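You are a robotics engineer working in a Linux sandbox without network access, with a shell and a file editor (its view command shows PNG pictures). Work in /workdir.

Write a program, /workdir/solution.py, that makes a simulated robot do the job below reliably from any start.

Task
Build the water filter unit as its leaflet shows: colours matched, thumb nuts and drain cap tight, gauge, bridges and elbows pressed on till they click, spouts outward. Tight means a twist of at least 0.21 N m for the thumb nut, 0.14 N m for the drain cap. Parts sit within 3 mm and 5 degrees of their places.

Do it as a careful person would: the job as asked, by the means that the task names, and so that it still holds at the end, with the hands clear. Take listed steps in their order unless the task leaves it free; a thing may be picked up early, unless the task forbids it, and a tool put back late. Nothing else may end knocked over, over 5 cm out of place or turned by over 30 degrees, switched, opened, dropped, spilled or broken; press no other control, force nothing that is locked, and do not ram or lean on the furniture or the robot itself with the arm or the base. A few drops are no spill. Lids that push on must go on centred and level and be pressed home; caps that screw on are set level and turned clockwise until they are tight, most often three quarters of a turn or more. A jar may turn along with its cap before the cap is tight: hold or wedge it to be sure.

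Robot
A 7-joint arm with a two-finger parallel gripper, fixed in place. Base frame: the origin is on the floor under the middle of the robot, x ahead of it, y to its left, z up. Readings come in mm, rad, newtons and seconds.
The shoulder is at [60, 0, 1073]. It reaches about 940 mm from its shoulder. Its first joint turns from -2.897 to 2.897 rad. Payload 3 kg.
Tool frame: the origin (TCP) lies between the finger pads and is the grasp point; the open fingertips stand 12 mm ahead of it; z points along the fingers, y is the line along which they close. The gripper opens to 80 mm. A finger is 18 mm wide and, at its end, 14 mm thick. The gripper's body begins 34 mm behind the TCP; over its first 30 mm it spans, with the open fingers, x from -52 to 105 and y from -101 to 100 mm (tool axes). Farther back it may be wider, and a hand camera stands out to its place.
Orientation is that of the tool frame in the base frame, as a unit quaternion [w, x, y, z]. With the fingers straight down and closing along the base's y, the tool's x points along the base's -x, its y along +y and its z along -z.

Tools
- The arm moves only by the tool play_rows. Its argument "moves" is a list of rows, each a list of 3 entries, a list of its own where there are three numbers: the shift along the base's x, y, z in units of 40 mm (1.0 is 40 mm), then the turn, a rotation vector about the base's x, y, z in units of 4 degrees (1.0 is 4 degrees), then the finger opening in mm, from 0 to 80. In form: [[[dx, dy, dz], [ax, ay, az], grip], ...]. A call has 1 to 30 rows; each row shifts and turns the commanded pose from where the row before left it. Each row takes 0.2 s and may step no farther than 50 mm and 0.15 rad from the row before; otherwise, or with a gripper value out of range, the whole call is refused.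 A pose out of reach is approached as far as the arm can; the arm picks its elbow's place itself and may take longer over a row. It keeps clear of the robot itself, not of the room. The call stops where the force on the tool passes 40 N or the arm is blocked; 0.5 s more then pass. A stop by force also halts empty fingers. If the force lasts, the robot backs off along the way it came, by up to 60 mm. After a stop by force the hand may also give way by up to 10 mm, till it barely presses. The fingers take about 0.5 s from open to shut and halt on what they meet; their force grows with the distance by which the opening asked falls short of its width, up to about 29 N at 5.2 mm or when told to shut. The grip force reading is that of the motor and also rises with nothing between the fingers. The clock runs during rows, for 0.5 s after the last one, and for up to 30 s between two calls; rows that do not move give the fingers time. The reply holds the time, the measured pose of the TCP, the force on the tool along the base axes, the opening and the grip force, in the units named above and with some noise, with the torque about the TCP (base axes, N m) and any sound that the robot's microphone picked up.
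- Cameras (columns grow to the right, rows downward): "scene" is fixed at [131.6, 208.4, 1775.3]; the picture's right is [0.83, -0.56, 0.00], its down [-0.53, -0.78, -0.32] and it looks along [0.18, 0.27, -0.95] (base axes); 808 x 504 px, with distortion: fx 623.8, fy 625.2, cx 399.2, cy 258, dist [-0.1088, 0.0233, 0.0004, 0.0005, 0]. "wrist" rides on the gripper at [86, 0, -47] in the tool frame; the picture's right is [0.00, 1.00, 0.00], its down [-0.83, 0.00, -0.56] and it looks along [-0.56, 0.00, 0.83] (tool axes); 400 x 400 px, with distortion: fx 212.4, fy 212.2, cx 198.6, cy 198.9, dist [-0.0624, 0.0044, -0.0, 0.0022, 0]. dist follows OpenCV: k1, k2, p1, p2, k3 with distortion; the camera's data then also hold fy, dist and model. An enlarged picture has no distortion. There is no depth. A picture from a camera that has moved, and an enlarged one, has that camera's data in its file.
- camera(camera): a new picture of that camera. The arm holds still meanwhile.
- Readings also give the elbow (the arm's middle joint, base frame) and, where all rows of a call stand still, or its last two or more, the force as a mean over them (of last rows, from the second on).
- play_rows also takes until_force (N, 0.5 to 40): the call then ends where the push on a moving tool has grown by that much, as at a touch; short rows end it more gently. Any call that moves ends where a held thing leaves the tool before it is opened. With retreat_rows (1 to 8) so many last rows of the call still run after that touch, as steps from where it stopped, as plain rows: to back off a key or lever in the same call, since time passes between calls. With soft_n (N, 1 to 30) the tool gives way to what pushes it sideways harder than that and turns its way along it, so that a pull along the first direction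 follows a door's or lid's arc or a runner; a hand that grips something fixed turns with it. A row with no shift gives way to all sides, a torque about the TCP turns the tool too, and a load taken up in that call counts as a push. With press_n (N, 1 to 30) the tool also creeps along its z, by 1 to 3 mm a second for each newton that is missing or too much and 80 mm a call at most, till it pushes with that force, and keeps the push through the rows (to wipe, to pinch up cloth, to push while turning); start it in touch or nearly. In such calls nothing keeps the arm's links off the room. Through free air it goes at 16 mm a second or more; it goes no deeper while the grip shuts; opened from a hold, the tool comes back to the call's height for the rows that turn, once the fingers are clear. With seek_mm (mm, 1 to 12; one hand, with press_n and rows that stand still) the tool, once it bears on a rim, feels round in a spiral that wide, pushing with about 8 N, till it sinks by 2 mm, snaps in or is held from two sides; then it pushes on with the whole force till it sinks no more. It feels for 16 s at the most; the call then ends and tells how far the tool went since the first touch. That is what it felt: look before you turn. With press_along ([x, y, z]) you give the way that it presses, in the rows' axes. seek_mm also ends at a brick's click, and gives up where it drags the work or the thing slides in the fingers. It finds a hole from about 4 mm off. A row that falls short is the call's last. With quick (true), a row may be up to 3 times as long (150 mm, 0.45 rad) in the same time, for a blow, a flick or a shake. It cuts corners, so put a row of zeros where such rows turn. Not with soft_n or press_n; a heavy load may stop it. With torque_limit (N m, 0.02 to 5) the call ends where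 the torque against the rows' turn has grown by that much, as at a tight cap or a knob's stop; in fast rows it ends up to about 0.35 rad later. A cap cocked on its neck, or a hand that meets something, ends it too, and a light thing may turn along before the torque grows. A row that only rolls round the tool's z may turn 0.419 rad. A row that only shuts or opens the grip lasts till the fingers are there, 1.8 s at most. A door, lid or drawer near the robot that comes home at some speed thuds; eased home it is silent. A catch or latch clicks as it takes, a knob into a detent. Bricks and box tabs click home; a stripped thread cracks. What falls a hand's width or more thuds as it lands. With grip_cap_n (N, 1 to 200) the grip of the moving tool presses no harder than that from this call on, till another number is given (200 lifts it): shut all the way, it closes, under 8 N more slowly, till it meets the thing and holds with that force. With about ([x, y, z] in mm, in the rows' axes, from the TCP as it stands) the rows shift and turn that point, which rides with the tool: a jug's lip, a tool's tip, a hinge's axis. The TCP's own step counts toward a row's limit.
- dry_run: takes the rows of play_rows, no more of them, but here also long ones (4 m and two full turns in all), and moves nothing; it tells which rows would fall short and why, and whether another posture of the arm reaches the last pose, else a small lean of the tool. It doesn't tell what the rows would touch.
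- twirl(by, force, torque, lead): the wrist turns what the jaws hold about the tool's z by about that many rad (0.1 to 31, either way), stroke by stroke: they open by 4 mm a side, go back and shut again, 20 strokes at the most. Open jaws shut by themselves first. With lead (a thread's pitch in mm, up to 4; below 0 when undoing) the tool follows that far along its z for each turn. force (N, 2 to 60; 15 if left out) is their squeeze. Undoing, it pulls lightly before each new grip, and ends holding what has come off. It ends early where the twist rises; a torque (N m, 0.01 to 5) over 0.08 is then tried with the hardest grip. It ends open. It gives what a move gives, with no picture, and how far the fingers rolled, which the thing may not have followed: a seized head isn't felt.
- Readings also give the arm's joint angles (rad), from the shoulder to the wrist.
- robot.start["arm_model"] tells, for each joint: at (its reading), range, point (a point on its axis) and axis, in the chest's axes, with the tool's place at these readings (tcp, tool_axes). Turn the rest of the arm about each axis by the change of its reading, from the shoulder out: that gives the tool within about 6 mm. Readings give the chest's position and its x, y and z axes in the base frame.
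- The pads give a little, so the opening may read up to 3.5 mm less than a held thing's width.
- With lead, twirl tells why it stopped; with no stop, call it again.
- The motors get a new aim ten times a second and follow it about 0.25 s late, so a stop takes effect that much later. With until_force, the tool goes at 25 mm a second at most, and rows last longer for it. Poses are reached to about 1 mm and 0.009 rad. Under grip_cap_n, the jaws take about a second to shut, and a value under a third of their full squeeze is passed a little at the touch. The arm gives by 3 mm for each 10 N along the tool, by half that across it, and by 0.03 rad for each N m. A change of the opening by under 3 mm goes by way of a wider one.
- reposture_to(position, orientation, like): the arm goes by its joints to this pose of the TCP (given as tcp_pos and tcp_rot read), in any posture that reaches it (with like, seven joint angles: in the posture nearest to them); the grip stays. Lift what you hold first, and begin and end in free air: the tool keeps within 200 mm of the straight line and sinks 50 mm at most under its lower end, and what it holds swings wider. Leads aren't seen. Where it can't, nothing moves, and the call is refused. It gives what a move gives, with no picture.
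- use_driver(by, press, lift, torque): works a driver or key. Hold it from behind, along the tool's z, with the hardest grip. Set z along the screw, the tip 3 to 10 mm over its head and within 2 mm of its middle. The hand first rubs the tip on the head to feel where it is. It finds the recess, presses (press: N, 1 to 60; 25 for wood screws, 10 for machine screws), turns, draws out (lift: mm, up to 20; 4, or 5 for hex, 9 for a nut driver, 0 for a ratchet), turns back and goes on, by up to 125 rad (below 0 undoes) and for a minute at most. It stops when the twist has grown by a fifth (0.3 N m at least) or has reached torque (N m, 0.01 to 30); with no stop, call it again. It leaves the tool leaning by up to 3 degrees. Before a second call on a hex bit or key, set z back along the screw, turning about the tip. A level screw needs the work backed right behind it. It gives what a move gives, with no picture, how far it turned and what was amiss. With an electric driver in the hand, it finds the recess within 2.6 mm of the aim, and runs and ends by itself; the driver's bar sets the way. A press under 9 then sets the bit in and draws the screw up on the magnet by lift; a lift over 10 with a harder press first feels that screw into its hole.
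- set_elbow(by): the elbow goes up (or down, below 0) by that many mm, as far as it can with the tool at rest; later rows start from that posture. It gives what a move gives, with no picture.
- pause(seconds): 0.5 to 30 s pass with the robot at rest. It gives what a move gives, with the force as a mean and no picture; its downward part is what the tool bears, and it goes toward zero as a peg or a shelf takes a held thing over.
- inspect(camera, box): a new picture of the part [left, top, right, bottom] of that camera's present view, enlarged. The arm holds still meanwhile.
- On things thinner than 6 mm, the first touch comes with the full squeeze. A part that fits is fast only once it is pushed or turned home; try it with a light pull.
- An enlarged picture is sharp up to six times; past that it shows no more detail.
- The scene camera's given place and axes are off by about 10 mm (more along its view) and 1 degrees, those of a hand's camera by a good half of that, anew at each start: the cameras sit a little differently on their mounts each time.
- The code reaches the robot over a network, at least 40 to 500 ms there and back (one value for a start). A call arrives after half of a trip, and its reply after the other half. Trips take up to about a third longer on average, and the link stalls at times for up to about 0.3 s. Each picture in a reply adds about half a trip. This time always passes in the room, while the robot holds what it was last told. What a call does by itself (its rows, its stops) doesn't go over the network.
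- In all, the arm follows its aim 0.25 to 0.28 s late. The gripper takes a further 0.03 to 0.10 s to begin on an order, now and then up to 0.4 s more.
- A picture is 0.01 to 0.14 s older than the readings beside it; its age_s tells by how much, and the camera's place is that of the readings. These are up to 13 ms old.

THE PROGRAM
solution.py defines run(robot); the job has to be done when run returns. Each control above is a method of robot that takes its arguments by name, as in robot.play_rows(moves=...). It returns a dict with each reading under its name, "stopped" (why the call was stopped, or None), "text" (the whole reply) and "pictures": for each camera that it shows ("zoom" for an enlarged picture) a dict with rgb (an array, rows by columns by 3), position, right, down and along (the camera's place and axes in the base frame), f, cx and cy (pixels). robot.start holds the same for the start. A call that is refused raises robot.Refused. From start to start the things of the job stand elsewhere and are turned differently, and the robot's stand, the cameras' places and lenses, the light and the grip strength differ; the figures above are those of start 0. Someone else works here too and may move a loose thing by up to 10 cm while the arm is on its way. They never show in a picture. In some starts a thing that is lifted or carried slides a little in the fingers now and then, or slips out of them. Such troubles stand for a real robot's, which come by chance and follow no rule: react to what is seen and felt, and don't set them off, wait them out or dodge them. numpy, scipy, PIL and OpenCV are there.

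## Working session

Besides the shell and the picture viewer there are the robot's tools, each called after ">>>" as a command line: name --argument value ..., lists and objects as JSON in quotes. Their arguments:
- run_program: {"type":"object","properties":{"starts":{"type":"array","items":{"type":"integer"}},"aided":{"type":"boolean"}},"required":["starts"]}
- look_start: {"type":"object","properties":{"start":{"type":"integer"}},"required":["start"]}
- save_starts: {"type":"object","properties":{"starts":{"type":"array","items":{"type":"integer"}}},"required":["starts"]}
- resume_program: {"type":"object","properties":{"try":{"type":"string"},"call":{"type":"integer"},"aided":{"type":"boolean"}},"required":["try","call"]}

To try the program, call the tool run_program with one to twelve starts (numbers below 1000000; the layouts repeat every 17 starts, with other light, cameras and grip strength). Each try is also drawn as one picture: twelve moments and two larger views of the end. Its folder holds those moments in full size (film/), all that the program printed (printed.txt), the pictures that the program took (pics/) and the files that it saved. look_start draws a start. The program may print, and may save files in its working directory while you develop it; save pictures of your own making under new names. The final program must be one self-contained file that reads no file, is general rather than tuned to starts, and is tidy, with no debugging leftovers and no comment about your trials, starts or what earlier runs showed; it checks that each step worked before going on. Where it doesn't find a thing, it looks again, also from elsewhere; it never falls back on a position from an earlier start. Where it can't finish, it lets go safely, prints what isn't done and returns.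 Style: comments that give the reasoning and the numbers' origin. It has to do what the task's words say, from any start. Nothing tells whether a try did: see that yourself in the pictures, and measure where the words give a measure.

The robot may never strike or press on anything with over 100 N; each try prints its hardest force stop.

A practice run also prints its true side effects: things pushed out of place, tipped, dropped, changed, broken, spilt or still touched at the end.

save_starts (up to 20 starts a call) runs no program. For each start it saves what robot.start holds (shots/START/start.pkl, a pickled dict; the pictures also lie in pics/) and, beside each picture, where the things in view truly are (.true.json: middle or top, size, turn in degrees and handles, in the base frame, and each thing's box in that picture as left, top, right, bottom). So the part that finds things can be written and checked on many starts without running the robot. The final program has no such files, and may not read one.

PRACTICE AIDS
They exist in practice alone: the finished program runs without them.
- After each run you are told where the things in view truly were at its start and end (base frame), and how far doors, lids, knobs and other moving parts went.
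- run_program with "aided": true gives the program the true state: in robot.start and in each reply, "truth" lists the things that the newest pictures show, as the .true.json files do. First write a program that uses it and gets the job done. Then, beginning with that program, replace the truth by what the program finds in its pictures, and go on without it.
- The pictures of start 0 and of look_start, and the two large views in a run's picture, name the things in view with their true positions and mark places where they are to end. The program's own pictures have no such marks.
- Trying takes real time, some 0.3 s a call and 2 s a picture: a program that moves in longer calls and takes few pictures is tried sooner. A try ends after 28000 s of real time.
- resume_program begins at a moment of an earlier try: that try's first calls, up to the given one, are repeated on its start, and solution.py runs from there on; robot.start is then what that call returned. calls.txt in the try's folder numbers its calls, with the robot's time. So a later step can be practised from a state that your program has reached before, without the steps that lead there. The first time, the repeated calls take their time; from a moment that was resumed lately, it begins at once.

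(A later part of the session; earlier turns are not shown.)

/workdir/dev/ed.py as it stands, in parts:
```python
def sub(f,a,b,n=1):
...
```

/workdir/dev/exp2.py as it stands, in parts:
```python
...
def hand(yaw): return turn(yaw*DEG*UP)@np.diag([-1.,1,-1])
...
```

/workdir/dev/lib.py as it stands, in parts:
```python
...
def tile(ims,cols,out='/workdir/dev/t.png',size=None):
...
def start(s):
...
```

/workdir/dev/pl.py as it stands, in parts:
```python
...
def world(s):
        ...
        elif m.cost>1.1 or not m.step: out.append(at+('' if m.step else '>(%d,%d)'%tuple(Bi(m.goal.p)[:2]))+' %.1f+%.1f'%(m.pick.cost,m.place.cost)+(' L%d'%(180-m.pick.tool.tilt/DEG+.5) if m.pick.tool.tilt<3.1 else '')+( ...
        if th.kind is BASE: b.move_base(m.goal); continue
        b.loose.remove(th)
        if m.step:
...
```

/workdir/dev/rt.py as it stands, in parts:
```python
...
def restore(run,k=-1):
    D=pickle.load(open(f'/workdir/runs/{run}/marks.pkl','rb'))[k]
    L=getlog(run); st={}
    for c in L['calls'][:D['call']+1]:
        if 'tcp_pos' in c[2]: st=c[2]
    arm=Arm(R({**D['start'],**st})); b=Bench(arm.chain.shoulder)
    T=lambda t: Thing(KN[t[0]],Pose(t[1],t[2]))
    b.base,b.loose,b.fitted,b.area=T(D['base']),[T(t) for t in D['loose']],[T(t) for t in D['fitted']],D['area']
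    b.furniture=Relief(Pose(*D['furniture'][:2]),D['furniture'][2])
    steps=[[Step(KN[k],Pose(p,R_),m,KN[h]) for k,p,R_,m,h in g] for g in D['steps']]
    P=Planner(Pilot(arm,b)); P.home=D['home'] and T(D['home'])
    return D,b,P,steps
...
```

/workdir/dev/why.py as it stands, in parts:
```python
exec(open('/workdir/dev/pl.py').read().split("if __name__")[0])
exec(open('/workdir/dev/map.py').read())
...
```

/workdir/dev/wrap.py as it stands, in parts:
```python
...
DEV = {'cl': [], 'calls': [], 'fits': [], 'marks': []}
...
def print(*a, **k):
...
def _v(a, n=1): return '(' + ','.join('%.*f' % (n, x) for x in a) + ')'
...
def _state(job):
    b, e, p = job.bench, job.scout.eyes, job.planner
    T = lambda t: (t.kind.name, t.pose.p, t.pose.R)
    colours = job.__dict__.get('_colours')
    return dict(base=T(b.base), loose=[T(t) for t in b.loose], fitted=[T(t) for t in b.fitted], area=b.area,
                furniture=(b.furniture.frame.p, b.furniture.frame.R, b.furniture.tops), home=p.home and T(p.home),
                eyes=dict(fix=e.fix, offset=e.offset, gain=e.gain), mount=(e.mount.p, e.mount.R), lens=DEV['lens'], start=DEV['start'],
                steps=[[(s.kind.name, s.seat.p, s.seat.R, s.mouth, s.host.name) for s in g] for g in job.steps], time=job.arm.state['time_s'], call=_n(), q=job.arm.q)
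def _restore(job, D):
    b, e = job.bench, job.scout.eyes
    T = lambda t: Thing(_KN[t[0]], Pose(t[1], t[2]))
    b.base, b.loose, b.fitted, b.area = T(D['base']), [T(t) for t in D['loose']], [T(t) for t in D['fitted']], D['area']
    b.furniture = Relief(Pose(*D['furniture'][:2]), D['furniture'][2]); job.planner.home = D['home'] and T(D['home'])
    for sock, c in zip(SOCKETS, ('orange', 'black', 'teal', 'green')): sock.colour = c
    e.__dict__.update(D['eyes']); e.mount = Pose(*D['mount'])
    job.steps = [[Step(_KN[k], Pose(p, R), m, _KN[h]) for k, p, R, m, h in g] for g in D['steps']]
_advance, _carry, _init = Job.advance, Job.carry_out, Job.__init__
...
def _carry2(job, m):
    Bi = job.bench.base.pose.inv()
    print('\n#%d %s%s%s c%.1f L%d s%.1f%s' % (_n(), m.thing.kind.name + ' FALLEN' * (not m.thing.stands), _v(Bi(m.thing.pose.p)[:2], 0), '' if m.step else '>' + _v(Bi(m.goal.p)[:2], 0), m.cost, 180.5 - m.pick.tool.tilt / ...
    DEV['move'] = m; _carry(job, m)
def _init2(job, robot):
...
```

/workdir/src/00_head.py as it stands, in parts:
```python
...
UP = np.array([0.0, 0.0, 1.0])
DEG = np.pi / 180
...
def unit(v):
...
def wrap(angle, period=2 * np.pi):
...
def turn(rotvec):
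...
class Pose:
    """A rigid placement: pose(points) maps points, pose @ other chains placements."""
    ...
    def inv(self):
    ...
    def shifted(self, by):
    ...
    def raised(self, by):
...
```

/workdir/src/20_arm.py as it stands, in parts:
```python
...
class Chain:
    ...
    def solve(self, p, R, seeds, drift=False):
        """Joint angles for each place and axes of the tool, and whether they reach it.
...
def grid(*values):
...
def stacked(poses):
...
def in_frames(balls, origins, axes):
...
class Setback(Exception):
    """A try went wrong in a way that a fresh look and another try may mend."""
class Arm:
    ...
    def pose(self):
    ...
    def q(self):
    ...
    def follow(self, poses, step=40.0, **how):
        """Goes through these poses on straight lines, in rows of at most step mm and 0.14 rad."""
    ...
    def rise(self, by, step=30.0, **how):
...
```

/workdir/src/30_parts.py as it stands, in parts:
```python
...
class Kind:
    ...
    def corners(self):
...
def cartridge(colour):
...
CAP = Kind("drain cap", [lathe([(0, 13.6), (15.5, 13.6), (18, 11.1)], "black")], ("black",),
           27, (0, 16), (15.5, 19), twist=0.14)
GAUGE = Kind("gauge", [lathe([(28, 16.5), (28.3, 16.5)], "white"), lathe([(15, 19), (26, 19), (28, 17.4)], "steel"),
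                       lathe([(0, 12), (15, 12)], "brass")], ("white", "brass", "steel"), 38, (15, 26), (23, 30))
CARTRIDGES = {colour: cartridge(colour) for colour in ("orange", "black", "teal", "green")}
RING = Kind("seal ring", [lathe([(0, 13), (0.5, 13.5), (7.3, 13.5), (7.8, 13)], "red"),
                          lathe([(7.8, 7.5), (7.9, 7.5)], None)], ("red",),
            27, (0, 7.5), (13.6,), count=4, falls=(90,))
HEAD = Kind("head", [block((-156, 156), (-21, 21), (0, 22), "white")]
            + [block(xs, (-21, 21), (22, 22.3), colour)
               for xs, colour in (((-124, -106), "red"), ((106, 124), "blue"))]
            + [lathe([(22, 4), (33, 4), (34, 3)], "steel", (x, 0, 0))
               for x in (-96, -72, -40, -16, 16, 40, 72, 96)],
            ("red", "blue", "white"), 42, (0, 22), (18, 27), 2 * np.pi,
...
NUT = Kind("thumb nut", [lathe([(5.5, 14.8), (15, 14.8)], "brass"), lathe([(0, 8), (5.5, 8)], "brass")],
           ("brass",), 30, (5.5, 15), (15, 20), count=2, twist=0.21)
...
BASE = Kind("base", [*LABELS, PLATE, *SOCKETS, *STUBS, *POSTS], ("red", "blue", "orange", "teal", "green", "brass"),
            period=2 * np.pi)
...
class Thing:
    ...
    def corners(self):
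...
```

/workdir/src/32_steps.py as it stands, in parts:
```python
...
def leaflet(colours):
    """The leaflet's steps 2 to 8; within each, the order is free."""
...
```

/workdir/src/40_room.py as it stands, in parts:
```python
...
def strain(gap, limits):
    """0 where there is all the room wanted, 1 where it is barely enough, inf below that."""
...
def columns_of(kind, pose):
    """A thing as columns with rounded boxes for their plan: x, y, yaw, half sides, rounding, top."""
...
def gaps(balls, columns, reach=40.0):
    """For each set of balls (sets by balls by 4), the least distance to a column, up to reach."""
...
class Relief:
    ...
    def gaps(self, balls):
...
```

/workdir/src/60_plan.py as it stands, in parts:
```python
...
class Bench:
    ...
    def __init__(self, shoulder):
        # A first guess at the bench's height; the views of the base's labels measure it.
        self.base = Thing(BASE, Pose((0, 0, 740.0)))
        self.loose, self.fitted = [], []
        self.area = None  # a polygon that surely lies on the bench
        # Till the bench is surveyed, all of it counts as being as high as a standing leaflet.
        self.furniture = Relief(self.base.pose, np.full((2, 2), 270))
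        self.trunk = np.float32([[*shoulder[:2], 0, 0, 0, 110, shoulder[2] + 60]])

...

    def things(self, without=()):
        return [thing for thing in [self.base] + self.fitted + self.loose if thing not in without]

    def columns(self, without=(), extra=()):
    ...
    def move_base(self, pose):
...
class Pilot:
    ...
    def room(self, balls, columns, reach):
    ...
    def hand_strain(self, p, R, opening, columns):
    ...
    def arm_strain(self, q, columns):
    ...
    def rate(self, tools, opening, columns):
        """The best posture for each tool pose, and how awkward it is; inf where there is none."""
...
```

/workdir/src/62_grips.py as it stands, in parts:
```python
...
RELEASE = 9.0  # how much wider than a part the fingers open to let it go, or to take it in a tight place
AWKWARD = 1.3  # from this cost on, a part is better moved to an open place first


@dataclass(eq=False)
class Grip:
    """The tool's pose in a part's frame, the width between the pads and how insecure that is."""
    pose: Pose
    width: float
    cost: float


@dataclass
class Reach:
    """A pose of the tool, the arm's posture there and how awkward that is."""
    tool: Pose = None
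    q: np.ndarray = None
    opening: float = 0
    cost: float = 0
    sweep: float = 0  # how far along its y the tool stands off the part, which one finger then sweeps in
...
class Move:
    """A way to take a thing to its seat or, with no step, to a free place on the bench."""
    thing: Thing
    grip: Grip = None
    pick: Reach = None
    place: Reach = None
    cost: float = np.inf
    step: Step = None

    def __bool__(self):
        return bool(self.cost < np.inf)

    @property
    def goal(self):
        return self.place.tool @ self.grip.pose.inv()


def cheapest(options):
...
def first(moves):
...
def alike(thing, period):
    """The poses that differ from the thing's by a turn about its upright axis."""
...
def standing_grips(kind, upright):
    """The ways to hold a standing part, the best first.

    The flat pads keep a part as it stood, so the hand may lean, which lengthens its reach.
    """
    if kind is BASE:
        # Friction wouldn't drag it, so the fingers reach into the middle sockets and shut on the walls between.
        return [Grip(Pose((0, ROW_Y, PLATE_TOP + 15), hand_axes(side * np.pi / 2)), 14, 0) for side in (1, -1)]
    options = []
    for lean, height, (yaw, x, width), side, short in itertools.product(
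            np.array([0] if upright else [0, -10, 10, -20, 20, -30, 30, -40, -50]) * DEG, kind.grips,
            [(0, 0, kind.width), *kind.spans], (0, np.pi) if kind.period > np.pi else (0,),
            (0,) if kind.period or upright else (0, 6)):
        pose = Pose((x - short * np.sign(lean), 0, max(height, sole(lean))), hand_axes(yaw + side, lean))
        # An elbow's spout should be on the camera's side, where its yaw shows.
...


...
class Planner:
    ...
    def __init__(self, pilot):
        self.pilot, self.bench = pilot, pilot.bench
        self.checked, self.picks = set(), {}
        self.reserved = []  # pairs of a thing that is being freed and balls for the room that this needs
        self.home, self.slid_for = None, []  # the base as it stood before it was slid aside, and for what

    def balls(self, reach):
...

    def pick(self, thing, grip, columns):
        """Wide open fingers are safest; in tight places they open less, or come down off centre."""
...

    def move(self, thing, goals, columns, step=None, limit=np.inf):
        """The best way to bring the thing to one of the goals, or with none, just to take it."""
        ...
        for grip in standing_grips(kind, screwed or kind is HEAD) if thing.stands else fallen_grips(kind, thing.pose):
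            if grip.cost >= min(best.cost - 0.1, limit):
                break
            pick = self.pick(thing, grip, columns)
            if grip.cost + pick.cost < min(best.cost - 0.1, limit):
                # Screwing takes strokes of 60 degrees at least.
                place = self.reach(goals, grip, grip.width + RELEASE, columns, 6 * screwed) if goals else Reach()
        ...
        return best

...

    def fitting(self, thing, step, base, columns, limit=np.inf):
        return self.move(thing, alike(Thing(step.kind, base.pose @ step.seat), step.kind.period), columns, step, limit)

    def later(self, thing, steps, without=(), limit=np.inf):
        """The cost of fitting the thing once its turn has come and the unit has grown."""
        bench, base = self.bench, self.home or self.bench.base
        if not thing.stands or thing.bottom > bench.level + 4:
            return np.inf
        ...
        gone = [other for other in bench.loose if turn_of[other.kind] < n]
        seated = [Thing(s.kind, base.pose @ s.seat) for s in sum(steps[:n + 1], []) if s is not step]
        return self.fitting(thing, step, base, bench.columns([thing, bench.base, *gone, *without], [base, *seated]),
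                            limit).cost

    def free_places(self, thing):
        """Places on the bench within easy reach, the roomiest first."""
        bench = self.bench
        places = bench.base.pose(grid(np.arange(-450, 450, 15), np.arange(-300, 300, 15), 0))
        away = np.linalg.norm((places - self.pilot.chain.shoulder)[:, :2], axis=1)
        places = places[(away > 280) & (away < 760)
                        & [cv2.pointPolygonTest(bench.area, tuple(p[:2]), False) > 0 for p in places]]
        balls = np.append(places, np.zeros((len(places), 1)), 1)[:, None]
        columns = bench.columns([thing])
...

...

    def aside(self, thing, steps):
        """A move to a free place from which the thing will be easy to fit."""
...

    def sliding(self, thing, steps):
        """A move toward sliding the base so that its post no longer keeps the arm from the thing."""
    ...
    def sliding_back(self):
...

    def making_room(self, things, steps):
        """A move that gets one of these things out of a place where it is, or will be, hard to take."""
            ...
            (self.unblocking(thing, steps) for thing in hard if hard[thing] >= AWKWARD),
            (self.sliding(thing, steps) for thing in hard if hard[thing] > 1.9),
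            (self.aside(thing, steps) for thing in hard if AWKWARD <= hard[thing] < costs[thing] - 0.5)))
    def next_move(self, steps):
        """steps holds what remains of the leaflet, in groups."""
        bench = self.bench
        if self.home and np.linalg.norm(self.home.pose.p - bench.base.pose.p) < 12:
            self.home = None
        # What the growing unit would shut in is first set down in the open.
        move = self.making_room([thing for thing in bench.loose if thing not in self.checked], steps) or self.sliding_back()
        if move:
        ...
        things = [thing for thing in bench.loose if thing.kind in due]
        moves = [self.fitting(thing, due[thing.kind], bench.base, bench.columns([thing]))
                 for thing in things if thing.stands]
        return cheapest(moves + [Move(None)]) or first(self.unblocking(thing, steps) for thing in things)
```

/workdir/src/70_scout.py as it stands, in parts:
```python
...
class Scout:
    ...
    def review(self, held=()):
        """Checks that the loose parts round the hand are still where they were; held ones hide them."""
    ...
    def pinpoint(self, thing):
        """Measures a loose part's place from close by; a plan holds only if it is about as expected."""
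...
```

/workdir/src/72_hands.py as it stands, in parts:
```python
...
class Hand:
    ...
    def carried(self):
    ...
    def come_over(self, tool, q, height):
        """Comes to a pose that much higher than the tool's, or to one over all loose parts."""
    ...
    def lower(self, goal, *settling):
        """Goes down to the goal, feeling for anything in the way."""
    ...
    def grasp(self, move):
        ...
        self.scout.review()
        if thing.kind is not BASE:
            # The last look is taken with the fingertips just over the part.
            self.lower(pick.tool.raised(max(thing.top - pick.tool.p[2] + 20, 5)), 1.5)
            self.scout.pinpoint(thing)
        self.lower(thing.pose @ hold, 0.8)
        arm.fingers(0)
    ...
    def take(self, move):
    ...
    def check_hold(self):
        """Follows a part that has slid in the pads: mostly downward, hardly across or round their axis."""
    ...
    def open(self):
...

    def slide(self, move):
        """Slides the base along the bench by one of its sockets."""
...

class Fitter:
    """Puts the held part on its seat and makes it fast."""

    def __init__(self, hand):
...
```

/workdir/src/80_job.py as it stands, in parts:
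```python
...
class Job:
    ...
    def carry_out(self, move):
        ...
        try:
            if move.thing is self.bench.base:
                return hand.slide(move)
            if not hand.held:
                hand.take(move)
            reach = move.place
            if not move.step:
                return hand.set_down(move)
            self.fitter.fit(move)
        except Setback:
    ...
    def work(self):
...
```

View /workdir/dev/t.png

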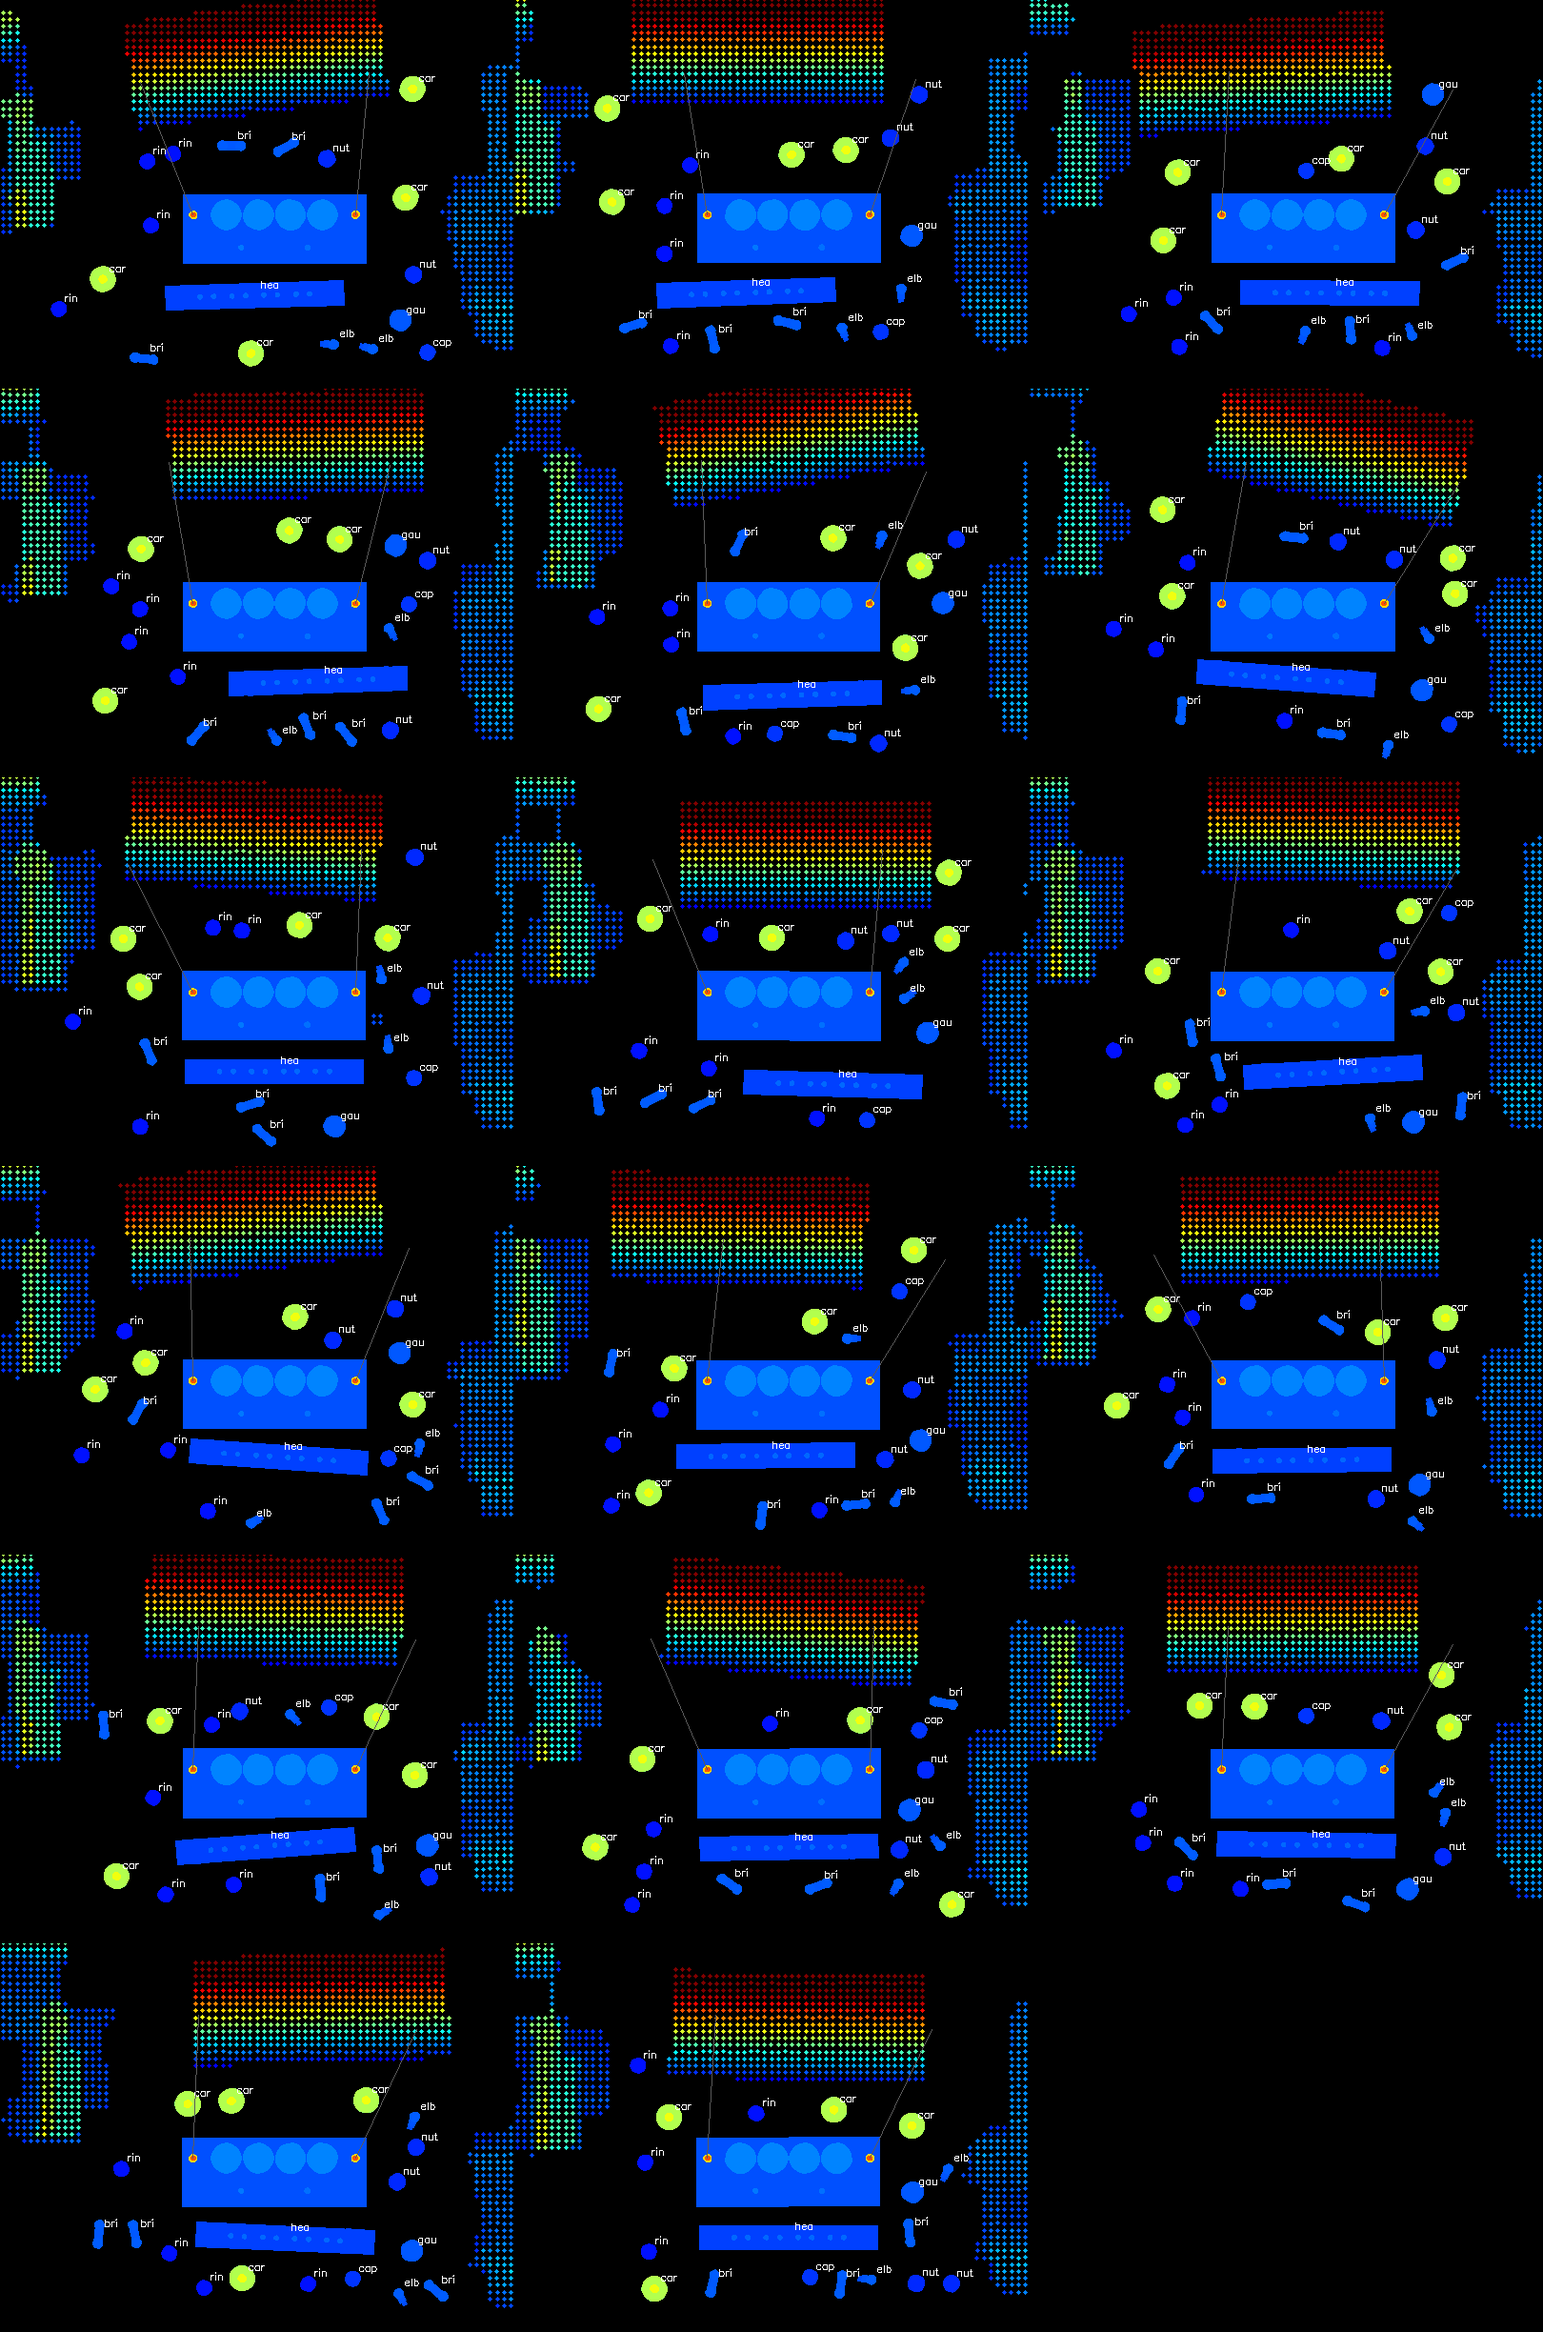

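```bash
cd /workdir && cp -r src old/src_v3 && cat dev/ed.py && cat > /tmp/e1.py <<'EOF'
exec(open('/workdir/dev/ed.py').read())
f='src/62_grips.py'
s=open(f).read()
def rep(a,b):
    global s
    assert s.count(a)==1,(s.count(a),a)
    s=s.replace(a,b)
def cut(a,b,new):
    global s
    i=s.index(a); j=s.index(b,i); s=s[:i]+new+s[j:]
rep('''@dataclass
class Move:
    """A way to take a thing to its seat or, with no step, to a free place on the bench."""''','''@dataclass
class Stroke:
    """A push on a thing with the foot of a cartridge, which goes the way from where the arm starts."""
    thing: Thing = None
    moved: Pose = None
    way: np.ndarray = None
    grip: Grip = None
    start: Reach = None
    balls: np.ndarray = None  # the room that the arm, the cartridge and the thing pass through
    cost: float = np.inf


@dataclass
class Move:
    """A way to take a thing to its seat or, with no step, to a free place on the bench, maybe after a stroke."""''')
rep('''    step: Step = None

    def __bool__''','''    step: Step = None
    stroke: Stroke = None

    def __bool__''')
cut('''    if kind is BASE:
        # Friction''','''    options = []
    for lean, height''','')
rep('''        self.checked, self.picks = set(), {}
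''','''        self.checked, self.known = set(), {}
''')
rep('''        self.home, self.slid_for = None, []  # the base as it stood before it was slid aside, and for what
''','')
cut('''    def pick(self, thing, grip, columns):''','''    def move(self''','''    def recalled(self, work, columns, *question):
        """What work gives, worked out only once for as long as the situation stays the same."""
        key = (hash(columns.tobytes()), self.bench.furniture, len(self.pilot.spurned), *question)
        if key not in self.known:
            self.known[key] = work()
        return self.known[key]

    def pick(self, thing, grip, columns, limit=np.inf):
        """Wide open fingers are safest; in tight places they open less, or come down off centre."""
        best, ways = Reach(cost=np.inf), [(0, grip.width + 2 * RELEASE, 0), (0.15, grip.width + RELEASE, 0)]
        # Only squat parts slide without tipping.
        sweep = {HEAD: 8, GAUGE: 16, NUT: 20, CAP: 20, RING: 20}.get(thing.kind)
        if sweep and thing.stands:
            ways += [(0.6, grip.width + RELEASE + 2 * sweep, side * sweep) for side in (-1, 1)]
        for cost, opening, sweep in ways:
            if cost < min(best.cost - 0.05, limit):
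                reach = self.recalled(lambda: self.reach(alike(thing, thing.kind.period), grip, opening, columns, 0, sweep),
                                      columns, thing.pose, grip, opening, sweep)
                best = cheapest([best, replace(reach, cost=reach.cost + cost)])
        return best

''')
rep('''            if grip.cost >= min(best.cost - 0.1, limit):
                break
            pick = self.pick(thing, grip, columns)
            if grip.cost + pick.cost < min(best.cost - 0.1, limit):
''','''            spare = min(best.cost - 0.1, limit) - grip.cost
            if spare <= 0:
                break
            pick = self.pick(thing, grip, columns, spare)
            if pick.cost < spare:
''')
rep('''    def fitting(self, thing, step, base, columns, limit=np.inf):
        return self.move(thing, alike(Thing(step.kind, base.pose @ step.seat), step.kind.period), columns, step, limit)
''','''    def fitting(self, thing, step, columns, limit=np.inf):
        seated = Thing(step.kind, self.bench.base.pose @ step.seat)
        return self.move(thing, alike(seated, step.kind.period), columns, step, limit)
''')
rep('''        bench, base = self.bench, self.home or self.bench.base
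''','''        bench = self.bench
''')
rep('''        seated = [Thing(s.kind, base.pose @ s.seat) for s in sum(steps[:n + 1], []) if s is not step]
        return self.fitting(thing, step, base, bench.columns([thing, bench.base, *gone, *without], [base, *seated]),
                            limit).cost
''','''        seated = [Thing(s.kind, bench.base.pose @ s.seat) for s in sum(steps[:n + 1], []) if s is not step]
        return self.fitting(thing, step, bench.columns([thing, *gone, *without], seated), limit).cost
''')
cut('''    def sliding(self''','''    def making_room''','''    def stroke(self, thing, moved, grip, columns):
        """The least awkward way to push the thing to the pose moved, with a cartridge in this grip."""
        pilot, level, along = self.pilot, self.bench.level, unit(moved.p - thing.pose.p)
        waist = thing.pose([0, 0, np.mean(thing.kind.waist)])
        behind = waist - along * (np.max((waist - thing.corners) @ along) + RAKE_RADIUS + RUN_UP)
        way, feet = moved.p - thing.pose.p + RUN_UP * along, []
        # A slanting cartridge reaches further, but the raised side of its foot would pass over a low part.
        for yaw, slant in grid(np.arange(0, 360, 15), [0, 15 * np.sign(grip.pose.R[0, 2] + 1e-6)]) * DEG:
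            R = turn(yaw * UP) @ turn([0, -slant, 0])
            height = level + SKIM + RAKE_RADIUS * np.sin(abs(slant))
            if height - RAKE_RADIUS * R[:, 2] @ along < level + thing.kind.waist[1] - 3:
                feet.append(Pose(behind + R[:, 2] * (height - behind[2]) / R[2, 2], R))
        tools, shares = [foot @ grip.pose for foot in feet], np.linspace(0, 1, 5)
        (p, R), (q, cost) = stacked(tools), pilot.rate(tools, grip.width, columns)
        best = Stroke()
        for i in np.argsort(cost)[:6]:
            if cost[i] < best.cost:
                places, axes = p[i] + np.outer(shares, way), np.tile(R[i], (len(shares), 1, 1))
                postures, reached = pilot.chain.solve(places, axes, q[i], drift=True)
                strains = pilot.hand_strain(places, axes, grip.width, columns) + pilot.arm_strain(postures, columns)
                rake = in_frames(grid(0, 0, [5, 35, 65, 95, 120], RAKE_RADIUS),
                                 *stacked([feet[i].shifted(share * way) for share in shares]))
                total = (grip.cost + 0.2 * bool(feet[i].tilt) + max(cost[i], strains.max())
                         + strain(pilot.room(rake, columns, 15).min(), (3, 15)))
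                if reached.all() and total < best.cost:
                    balls = np.concatenate([rake, pilot.balls(postures, grip.width)], 1)
                    best = Stroke(thing, moved, way, grip, Reach(tools[i], q[i]), balls.reshape(1, -1, 4), total)
        return best

    def strokes(self, thing, columns):
        """The strokes that would bring the thing to where it is easy to take, if no loose part were in the way."""
        pilot, bench, options = self.pilot, self.bench, []
        grips = [grip for grip in standing_grips(CARTRIDGES["black"], False) if grip.cost < 0.33 and not grip.pose.p[0]]
        # A round foot sheds a round part sideways, by an angle that grows fivefold over 100 mm.
        for length, yaw in grid([40, 70, 100], np.arange(0, 360, 30) * DEG):
            shift = turn(yaw * UP) @ [length, 0, 0]
            moved = Thing(thing.kind, thing.pose.shifted(shift))
            track = np.append(thing.middle + np.outer(np.linspace(0.2, 1, 5), shift),
                              np.full((5, 1), np.linalg.norm(thing.kind.corners[:, :2], axis=1).max()), 1)[None]
            if (any(option.cost < 1 + length / 200 for option in options) or not bench.surely_on(moved.pose.p)
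                    or pilot.room(track, columns, 9) < 8):
                continue
            stroke = cheapest(self.stroke(thing, moved.pose, grip, columns) for grip in grips)
            freed = self.move(moved, None, columns, limit=AWKWARD - 0.2) if stroke.cost < 2 else None
            if freed:
                options.append(replace(stroke, cost=stroke.cost + freed.cost + length / 200,
                                       balls=np.hstack([stroke.balls, track, self.balls(freed.pick)])))
        return sorted(options, key=lambda option: option.cost)

    def raking(self, thing, steps):
        """A move toward pushing a part from behind a post with a cartridge, over which the wrist clears the post."""
        bench, fixed = self.bench, self.bench.columns(self.bench.loose)
        rakes = [other for other in bench.loose if other.kind in CARTRIDGES.values() and other.stands]
        if not rakes or thing in rakes or thing.kind is HEAD or not thing.stands:
            return Move(thing)
        for stroke in self.recalled(lambda: self.strokes(thing, fixed), fixed, thing.pose):
            in_way = [other for other in bench.loose
                      if other is not thing and gaps(stroke.balls, columns_of(other.kind, other.pose)) < 10]
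            self.reserved.append((thing, stroke.balls))
            if in_way:
                move = first(remedy(other, steps) for remedy in (self.aside, self.unblocking) for other in in_way)
            else:
                move = cheapest(Move(rake, stroke.grip, pick, pick, pick.cost, None, stroke) for rake in rakes
                                for pick in [self.pick(rake, stroke.grip, bench.columns([rake]))])
            if move:
                return move
        return Move(thing)

''')
rep('''(self.sliding(thing, steps) for thing in hard if hard[thing] > 1.9),''','''(self.raking(thing, steps) for thing in hard if hard[thing] > AWKWARD + 0.3),''')
rep('''        if self.home and np.linalg.norm(self.home.pose.p - bench.base.pose.p) < 12:
            self.home = None
''','')
rep(''', steps) or self.sliding_back()''',''', steps)''')
rep('''        moves = [self.fitting(thing, due[thing.kind], bench.base, bench.columns([thing]))
                 for thing in things if thing.stands]
''','''        moves = [self.fitting(thing, due[thing.kind], bench.columns([thing])) for thing in things if thing.stands]
''')
rep('''        places = places[(away > 280) & (away < 760)
                        & [cv2.pointPolygonTest(bench.area, tuple(p[:2]), False) > 0 for p in places]]
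''','''        places = places[(away > 280) & (away < 760) & [bench.surely_on(place) for place in places]]
''')
rep('''AWKWARD = 1.3  # from this cost on, a part is better moved to an open place first
''','''AWKWARD = 1.3  # from this cost on, a part is better moved to an open place first
# A cartridge's foot that pushes a part: its radius, how far behind the part it comes down, and how high it skims.
RAKE_RADIUS, RUN_UP, SKIM = 22.0, 7.0, 3.0
''')
open(f,'w').write(s)

f='src/60_plan.py'; s=open(f).read()
rep('''    def things(self, without=()):''','''    def surely_on(self, place):
        return cv2.pointPolygonTest(self.area, tuple(place[:2]), False) > 0

    def things(self, without=()):''')
open(f,'w').write(s)

f='src/72_hands.py'; s=open(f).read()
rep('''        if thing.kind is not BASE:
            # The last look is taken with the fingertips just over the part.
            self.lower(pick.tool.raised(max(thing.top - pick.tool.p[2] + 20, 5)), 1.5)
            self.scout.pinpoint(thing)
''','''        # The last look is taken with the fingertips just over the part.
        self.lower(pick.tool.raised(max(thing.top - pick.tool.p[2] + 20, 5)), 1.5)
        self.scout.pinpoint(thing)
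''')
cut('''    def slide(self, move):''','''

class Fitter''','''    def rake(self, stroke):
        """Pushes a part along the bench with the foot of the held cartridge."""
        arm, foot = self.arm, stroke.start.tool @ stroke.grip.pose.inv()
        self.come_over(stroke.start.tool, stroke.start.q, 50)
        self.scout.review(self.carried.hiders)
        self.check_hold()
        self.lower(foot.raised(12) @ self.held.pose.inv(), 1.5)
        # The cartridge may have slid in the pads, so the bench is felt for.
        arm.rise(-13 - SKIM, 1, until_force=2)
        arm.rise(SKIM + 0.5, 2)
        self.scout.unsure.append(stroke.moved.p)
        if not arm.follow([arm.pose.shifted(stroke.way)], 5, until_force=5):
            raise Setback(f"the {stroke.thing.kind.name} wouldn't slide")
        stroke.thing.pose = stroke.moved
        arm.follow([arm.pose.shifted(-RUN_UP * unit(stroke.way))], 5)
''')
open(f,'w').write(s)

f='src/80_job.py'; s=open(f).read()
rep('''            if move.thing is self.bench.base:
                return hand.slide(move)
            if not hand.held:
                hand.take(move)
''','''            if not hand.held:
                hand.take(move)
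            if move.stroke:
                reach = move.stroke.start
                hand.rake(move.stroke)
''')
open(f,'w').write(s)

f='dev/pl.py'; s=open(f).read()
rep('''        if th.kind is BASE: b.move_base(m.goal); continue
''','''        if m.stroke:
            k=m.stroke; out.append('RAKE %s(%d,%d)>(%d,%d) c%.1f L%d slant%d'%(k.thing.kind.name,*Bi(k.thing.pose.p)[:2],*Bi(k.moved.p)[:2],k.cost,180.5-k.start.tool.tilt/DEG,.5+(k.start.tool@k.grip.pose.inv()).tilt/DEG)); k.thing.pose=k.moved
''')
open(f,'w').write(s)
f='dev/wrap.py'; s=open(f).read()
rep(''' home=p.home and T(p.home),''','')
rep('''; job.planner.home = D['home'] and T(D['home'])''','')
rep('''    DEV['move'] = m; _carry(job, m)''','''    if m.stroke: k = m.stroke; print(' RAKE %s%s>%s c%.1f L%d slant%d' % (k.thing.kind.name, _v(Bi(k.thing.pose.p)[:2], 0), _v(Bi(k.moved.p)[:2], 0), k.cost, 180.5 - k.start.tool.tilt / DEG, .5 + (k.start.tool @ k.grip.pose.inv()).tilt / DEG), end='')
    DEV['move'] = m; _carry(job, m)''')
open(f,'w').write(s)
f='dev/rt.py'; s=open(f).read()
rep('''; P.home=D['home'] and T(D['home'])''','')
open(f,'w').write(s)
EOF
python3 /tmp/e1.py && export OMP_NUM_THREADS=1 && (timeout 550 python3 dev/pl.py 8 2 > /tmp/a.txt 2>&1 & timeout 550 python3 dev/pl.py 5 9 > /tmp/b.txt 2>&1; wait; cat /tmp/a.txt /tmp/b.txt)
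```

```text
def sub(f,a,b,n=1):
    f='/workdir/src/'+f if '/' not in f else f
    s=open(f).read(); assert a in s,(f,a); open(f,'w').write(s.replace(a,b,n))
def between(f,a,b,new):
    f='/workdir/src/'+f if '/' not in f else f
    s=open(f).read(); i=s.index(a); j=s.index(b,i) if b else len(s); open(f,'w').write(s[:i]+new+s[j:])
8; 120s; cart(186,165)>(269,-90) 0.1+0.0 L20; cart(240,59)>(-284,-14) 0.0+0.0; nut(148,96)>(45,-194) 1.1+0.0 L10 s-1.2; cart(269,-90)>(45,120) 0.0+0.0; elbo(212,-8)>(269,-90) 0.3+0.0; **STUCK cap(255,162)
2; 89s; nut(197,-2)>(-74,-195) 1.1+0.0 SW; cart(66,121)>(255,0) 0.0+0.0; nut(214,144)>(-150,-105) 0.8+0.1 L20 s-1.2; cart(252,82)>(-270,-89) 0.0+0.0; cart(255,0)>(255,0) 0.0+0.0 L30; RAKE gauge(227,234)>(209,167) c2.2 L45 slant15; cap(5,101) 0.5+0.5 s0.4
5; 56s; brid(-16,140)>(-105,-179) 0.8+0.0 L10; nut(61,131)>(194,-194) 0.3+0.0 L10; cart(266,41)>(-285,90) 0.0+0.1 L20; cart(261,103)>(-45,120) 0.2+0.0 L30; head(-29,-106) 0.8+0.0 SW; **STUCK nut(159,100)
9; 106s; cart(242,-17)>(60,-209) 0.0+0.0; cart(36,136)>(-254,-134) 0.1+0.0; nut(102,95)>(239,-29) 0.6+0.0 s-0.4; **STUCK nut(211,150)
```

```bash
cd /workdir && cat > dev/rk.py <<'EOF'
exec(open('/workdir/dev/pl.py').read().split("if __name__")[0])
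for a in sys.argv[1:]:
    s,x,y=map(int,a.split(',')); b,P=world(s); Bi=b.base.pose.inv(); pilot=P.pilot
    thing=min(b.loose,key=lambda t:np.linalg.norm(Bi(t.pose.p)[:2]-[x,y])); columns=b.columns(b.loose)
    grips=[grip for grip in standing_grips(CARTRIDGES["black"], False) if grip.cost < 0.33 and not grip.pose.p[0]]
    print(s,thing.kind.name,[(round(180-g.pose.tilt/DEG),g.pose.p[2]) for g in grips])
    for length,yaw in grid([40,70,100],np.arange(0,360,30)*DEG):
        shift=turn((yaw+b.base.pose.yaw)*UP)@[length,0,0]; moved=Thing(thing.kind,thing.pose.shifted(shift))
        track = np.append(thing.middle + np.outer(np.linspace(0.2, 1, 5), shift), np.full((5, 1), np.linalg.norm(thing.kind.corners[:, :2], axis=1).max()), 1)[None]
        room=pilot.room(track,columns,9)[0]; on=cv2.pointPolygonTest(b.area,tuple(moved.pose.p[:2]),True)
        if room<8 or on<-40: continue
        t=time.time(); k=cheapest(P.stroke(thing,moved.pose,g,columns) for g in grips); t1=time.time()
        f=P.move(moved,None,columns,limit=1.6); 
        print('  ',length,round(yaw/DEG),Bi(moved.pose.p)[:2].round(),'on %.0f stroke %.2f freed %.2f'%(on,k.cost,f.cost),'%.1f %.1f s'%(t1-t,time.time()-t1),flush=True)
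EOF
export OMP_NUM_THREADS=1; (timeout 550 python3 dev/rk.py 8,255,162 > /tmp/a.txt 2>&1 & timeout 550 python3 dev/rk.py 5,159,100 9,211,150 > /tmp/b.txt 2>&1; wait; cat /tmp/a.txt /tmp/b.txt)
```

```text
8 drain cap [(0, np.float64(117.0)), (10, np.float64(117.0)), (10, np.float64(117.0)), (20, np.float64(117.0)), (20, np.float64(117.0)), (0, np.float64(124.0)), (30, np.float64(117.0)), (30, np.float64(117.0)), (10, np.float64(124.0)), (10, np.float64(124.0)), (20, np.float64(124.0)), (20, np.float64(124.0)), (40, np.float64(117.0)), (30, np.float64(124.0)), (30, np.float64(124.0))]
   40.0 0 [296. 163.] on -40 stroke 0.31 freed inf 0.9 0.5 s
   40.0 150 [221. 183.] on -18 stroke 0.23 freed inf 0.8 2.6 s
   40.0 180 [216. 163.] on 2 stroke 0.42 freed inf 0.4 3.7 s
   40.0 210 [221. 143.] on 21 stroke 0.54 freed inf 0.4 4.8 s
   40.0 240 [236. 128.] on 22 stroke inf freed inf 0.6 6.0 s
   40.0 270 [256. 123.] on 3 stroke inf freed inf 0.6 5.9 s
   40.0 300 [276. 128.] on -17 stroke inf freed inf 0.5 3.7 s
   40.0 330 [290. 143.] on -33 stroke 0.83 freed inf 0.5 1.0 s
   70.0 180 [186. 163.] on 3 stroke 0.43 freed inf 0.4 3.7 s
   70.0 210 [195. 128.] on 38 stroke 0.73 freed inf 0.5 4.3 s
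   70.0 240 [221. 102.] on 39 stroke inf freed 1.41 0.6 4.6 s
   70.0 270 [256.  93.] on 5 stroke inf freed 1.29 0.5 6.9 s
   70.0 300 [291. 102.] on -31 stroke inf freed inf 0.6 6.0 s
   100.0 180 [156. 163.] on -2 stroke 0.46 freed 0.83 0.8 2.9 s
   100.0 210 [169. 113.] on 50 stroke inf freed inf 0.7 4.1 s
   100.0 240 [206.  76.] on 56 stroke inf freed 1.25 0.6 5.2 s
   100.0 270 [256.  63.] on 7 stroke inf freed 0.76 0.9 4.2 s
5 thumb nut [(0, np.float64(117.0)), (10, np.float64(117.0)), (10, np.float64(117.0)), (20, np.float64(117.0)), (20, np.float64(117.0)), (0, np.float64(124.0)), (30, np.float64(117.0)), (30, np.float64(117.0)), (10, np.float64(124.0)), (10, np.float64(124.0)), (20, np.float64(124.0)), (20, np.float64(124.0)), (40, np.float64(117.0)), (30, np.float64(124.0)), (30, np.float64(124.0))]
   40.0 0 [200. 101.] on 13 stroke inf freed inf 0.5 1.0 s
   40.0 30 [195. 121.] on -6 stroke inf freed inf 0.6 0.6 s
   40.0 60 [180. 135.] on -18 stroke inf freed inf 0.4 0.8 s
   40.0 90 [160. 141.] on -20 stroke inf freed inf 0.7 1.2 s
   40.0 120 [140. 135.] on -12 stroke inf freed 1.38 0.3 0.6 s
   40.0 150 [125. 121.] on 5 stroke inf freed 1.57 0.2 1.5 s
   40.0 180 [120. 101.] on 26 stroke inf freed 1.22 0.2 0.9 s
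   40.0 330 [195.  81.] on 33 stroke 1.12 freed inf 0.4 1.0 s
   70.0 0 [230. 101.] on 8 stroke inf freed inf 0.8 1.6 s
   70.0 30 [221. 136.] on -25 stroke inf freed inf 1.0 0.4 s
   70.0 120 [125. 161.] on -35 stroke inf freed 0.57 0.2 0.3 s
   70.0 150 [ 99. 136.] on -5 stroke inf freed 0.72 0.3 0.6 s
   70.0 180 [ 90. 101.] on 31 stroke inf freed 0.41 0.2 0.3 s
   70.0 330 [221.  66.] on 44 stroke inf freed inf 0.7 3.1 s
   100.0 0 [260. 101.] on 2 stroke inf freed inf 0.9 1.0 s
   100.0 150 [ 73. 151.] on -16 stroke inf freed 0.39 0.3 0.6 s
   100.0 180 [ 60. 101.] on 36 stroke inf freed 0.27 0.2 0.2 s
   100.0 330 [247.  51.] on 19 stroke inf freed 0.99 0.6 2.7 s
9 thumb nut [(0, np.float64(117.0)), (10, np.float64(117.0)), (10, np.float64(117.0)), (20, np.float64(117.0)), (20, np.float64(117.0)), (0, np.float64(124.0)), (30, np.float64(117.0)), (30, np.float64(117.0)), (10, np.float64(124.0)), (10, np.float64(124.0)), (20, np.float64(124.0)), (20, np.float64(124.0)), (40, np.float64(117.0)), (30, np.float64(124.0)), (30, np.float64(124.0))]
   40.0 0 [251. 150.] on -39 stroke 0.27 freed inf 0.6 3.0 s
   40.0 30 [246. 170.] on -40 stroke 0.32 freed inf 0.4 0.7 s
   40.0 60 [231. 185.] on -40 stroke 0.29 freed inf 0.4 0.3 s
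   40.0 120 [191. 185.] on -36 stroke 0.29 freed inf 0.6 1.3 s
   40.0 150 [177. 170.] on -23 stroke 0.25 freed inf 0.5 2.3 s
   40.0 180 [171. 150.] on -3 stroke 0.24 freed 1.51 0.5 3.2 s
   40.0 210 [177. 130.] on 17 stroke 0.39 freed inf 0.8 3.7 s
   40.0 240 [191. 116.] on 26 stroke 0.55 freed inf 0.6 3.8 s
   40.0 270 [211. 110.] on 7 stroke 0.43 freed 1.41 0.5 4.9 s
   40.0 300 [231. 116.] on -13 stroke 0.32 freed inf 0.6 6.5 s
   40.0 330 [246. 130.] on -30 stroke 0.34 freed inf 0.6 5.8 s
   70.0 150 [151. 185.] on -40 stroke 0.31 freed 1.11 0.8 2.0 s
   70.0 180 [141. 150.] on -6 stroke 0.87 freed 0.77 0.9 1.6 s
   70.0 210 [151. 115.] on 30 stroke inf freed inf 0.8 2.7 s
   70.0 240 [176.  90.] on 45 stroke inf freed inf 0.6 2.3 s
   70.0 270 [211.  80.] on 13 stroke inf freed 0.93 0.4 3.4 s
   70.0 300 [246.  90.] on -23 stroke 0.71 freed 1.07 0.6 5.2 s
   100.0 180 [111. 150.] on -8 stroke inf freed 0.44 0.7 0.7 s
   100.0 210 [125. 100.] on 43 stroke inf freed 1.35 0.7 2.3 s
   100.0 270 [211.  50.] on 18 stroke inf freed 0.39 0.4 1.2 s
   100.0 300 [261.  64.] on -34 stroke 0.64 freed 0.74 0.4 2.2 s
```

```bash
cd /workdir && cat > /tmp/e2.py <<'EOF'
exec(open('/workdir/dev/ed.py').read())
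sub('62_grips.py','''grid(np.arange(0, 360, 15), [0, 15 * np.sign(grip.pose.R[0, 2] + 1e-6)]) * DEG''','''grid(np.arange(0, 360, 15), [0, -15, 15]) * DEG''')
sub('62_grips.py','''not bench.surely_on(moved.pose.p)''','''bench.inset(moved.pose.p) < -12''')
sub('62_grips.py','''[bench.surely_on(place) for place in places]''','''[bench.inset(place) > 0 for place in places]''')
sub('60_plan.py','''    def surely_on(self, place):
        return cv2.pointPolygonTest(self.area, tuple(place[:2]), False) > 0
''','''    def inset(self, place):
        """How far a place is within the area; the bench goes on for a part's radius, 13 mm, beyond that."""
        return cv2.pointPolygonTest(self.area, tuple(place[:2]), True)
''')
sub('60_plan.py','''# a polygon that surely lies on the bench''','''# the polygon round the places where the parts first stood''')
EOF
python3 /tmp/e2.py && export OMP_NUM_THREADS=1 && (timeout 550 python3 dev/pl.py 8 2 > /tmp/a.txt 2>&1 & timeout 550 python3 dev/pl.py 5 9 > /tmp/b.txt 2>&1; wait; cat /tmp/a.txt /tmp/b.txt)
```

```text
8; 133s; cart(186,165)>(269,-90) 0.1+0.0 L20; cart(240,59)>(-284,-14) 0.0+0.0; nut(148,96)>(45,-194) 1.1+0.0 L10 s-1.2; cart(269,-90)>(45,120) 0.0+0.0; elbo(212,-8)>(269,-90) 0.3+0.0; cart(45,120)>(-29,-194) 0.0+0.0; cart(-237,-139)>(-237,-139) 0.0+0.0 L20; RAKE drain cap(255,162)>(155,163) c1.8 L35 slant15; cap(155,163)>(225,-45) 0.7+0.2 L20 s-0.8
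2; 77s; nut(197,-2)>(-74,-195) 1.1+0.0 SW; cart(66,121)>(255,0) 0.0+0.0; nut(214,144)>(-150,-105) 0.8+0.1 L20 s-1.2; cart(252,82)>(-270,-89) 0.0+0.0; cart(255,0)>(-255,-165) 0.0+0.0; cart(-255,-165)>(-255,-165) 0.0+0.0 L30; RAKE gauge(227,234)>(253,138) c1.8 L45 slant15; cap(5,101) 0.5+0.5 s0.4
5; 77s; brid(-16,140)>(-105,-179) 0.8+0.0 L10; nut(61,131)>(194,-194) 0.3+0.0 L10; cart(266,41)>(-285,90) 0.0+0.1 L20; cart(261,103)>(-45,120) 0.2+0.0 L30; cart(-245,188)>(-245,188) 0.0+0.0 L30; RAKE thumb nut(159,100)>(101,139) c1.8 L15 slant15; nut(101,139)>(254,-75) 0.3+0.2 L20; head(-29,-106) 0.8+0.0 SW
9; 90s; cart(242,-17)>(60,-209) 0.0+0.0; cart(36,136)>(-254,-134) 0.1+0.0; nut(102,95)>(239,-29) 0.6+0.0 s-0.4; **STUCK nut(211,150)
```

```bash
cd /workdir && cat > /tmp/t.py <<'EOF'
exec(open('/workdir/dev/pl.py').read().split("if __name__")[0])
b,P=world(9); Bi=b.base.pose.inv(); steps=leaflet(list(CARTRIDGES))
for n in range(10):
    m=P.next_move(steps)
    if not m: break
    print(m.thing.kind.name,Bi(m.thing.pose.p)[:2],Bi(m.goal.p)[:2],bool(m.step))
    if m.step: break
    b.loose.remove(m.thing); b.loose.append(Thing(m.thing.kind,m.goal))
for k,v in P.known.items():
    if isinstance(v,list):
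        print(Bi(k[3].p),[(Bi(s.moved.p)[:2].round(),round(s.cost,2),[o.kind.name for o in b.loose if gaps(s.balls,columns_of(o.kind,o.pose))<10]) for s in v])
EOF
export OMP_NUM_THREADS=1; python3 /tmp/t.py
```

```text
teal cartridge [242.01 -17.68] [  60. -210.] False
orange cartridge [ 36.44 136.09] [-255. -135.] False
thumb nut [102.65  95.03] [240. -30.] False
gauge [219.3   72.87] [-58. -33.] True
[211.48 150.15   0.  ] []
```

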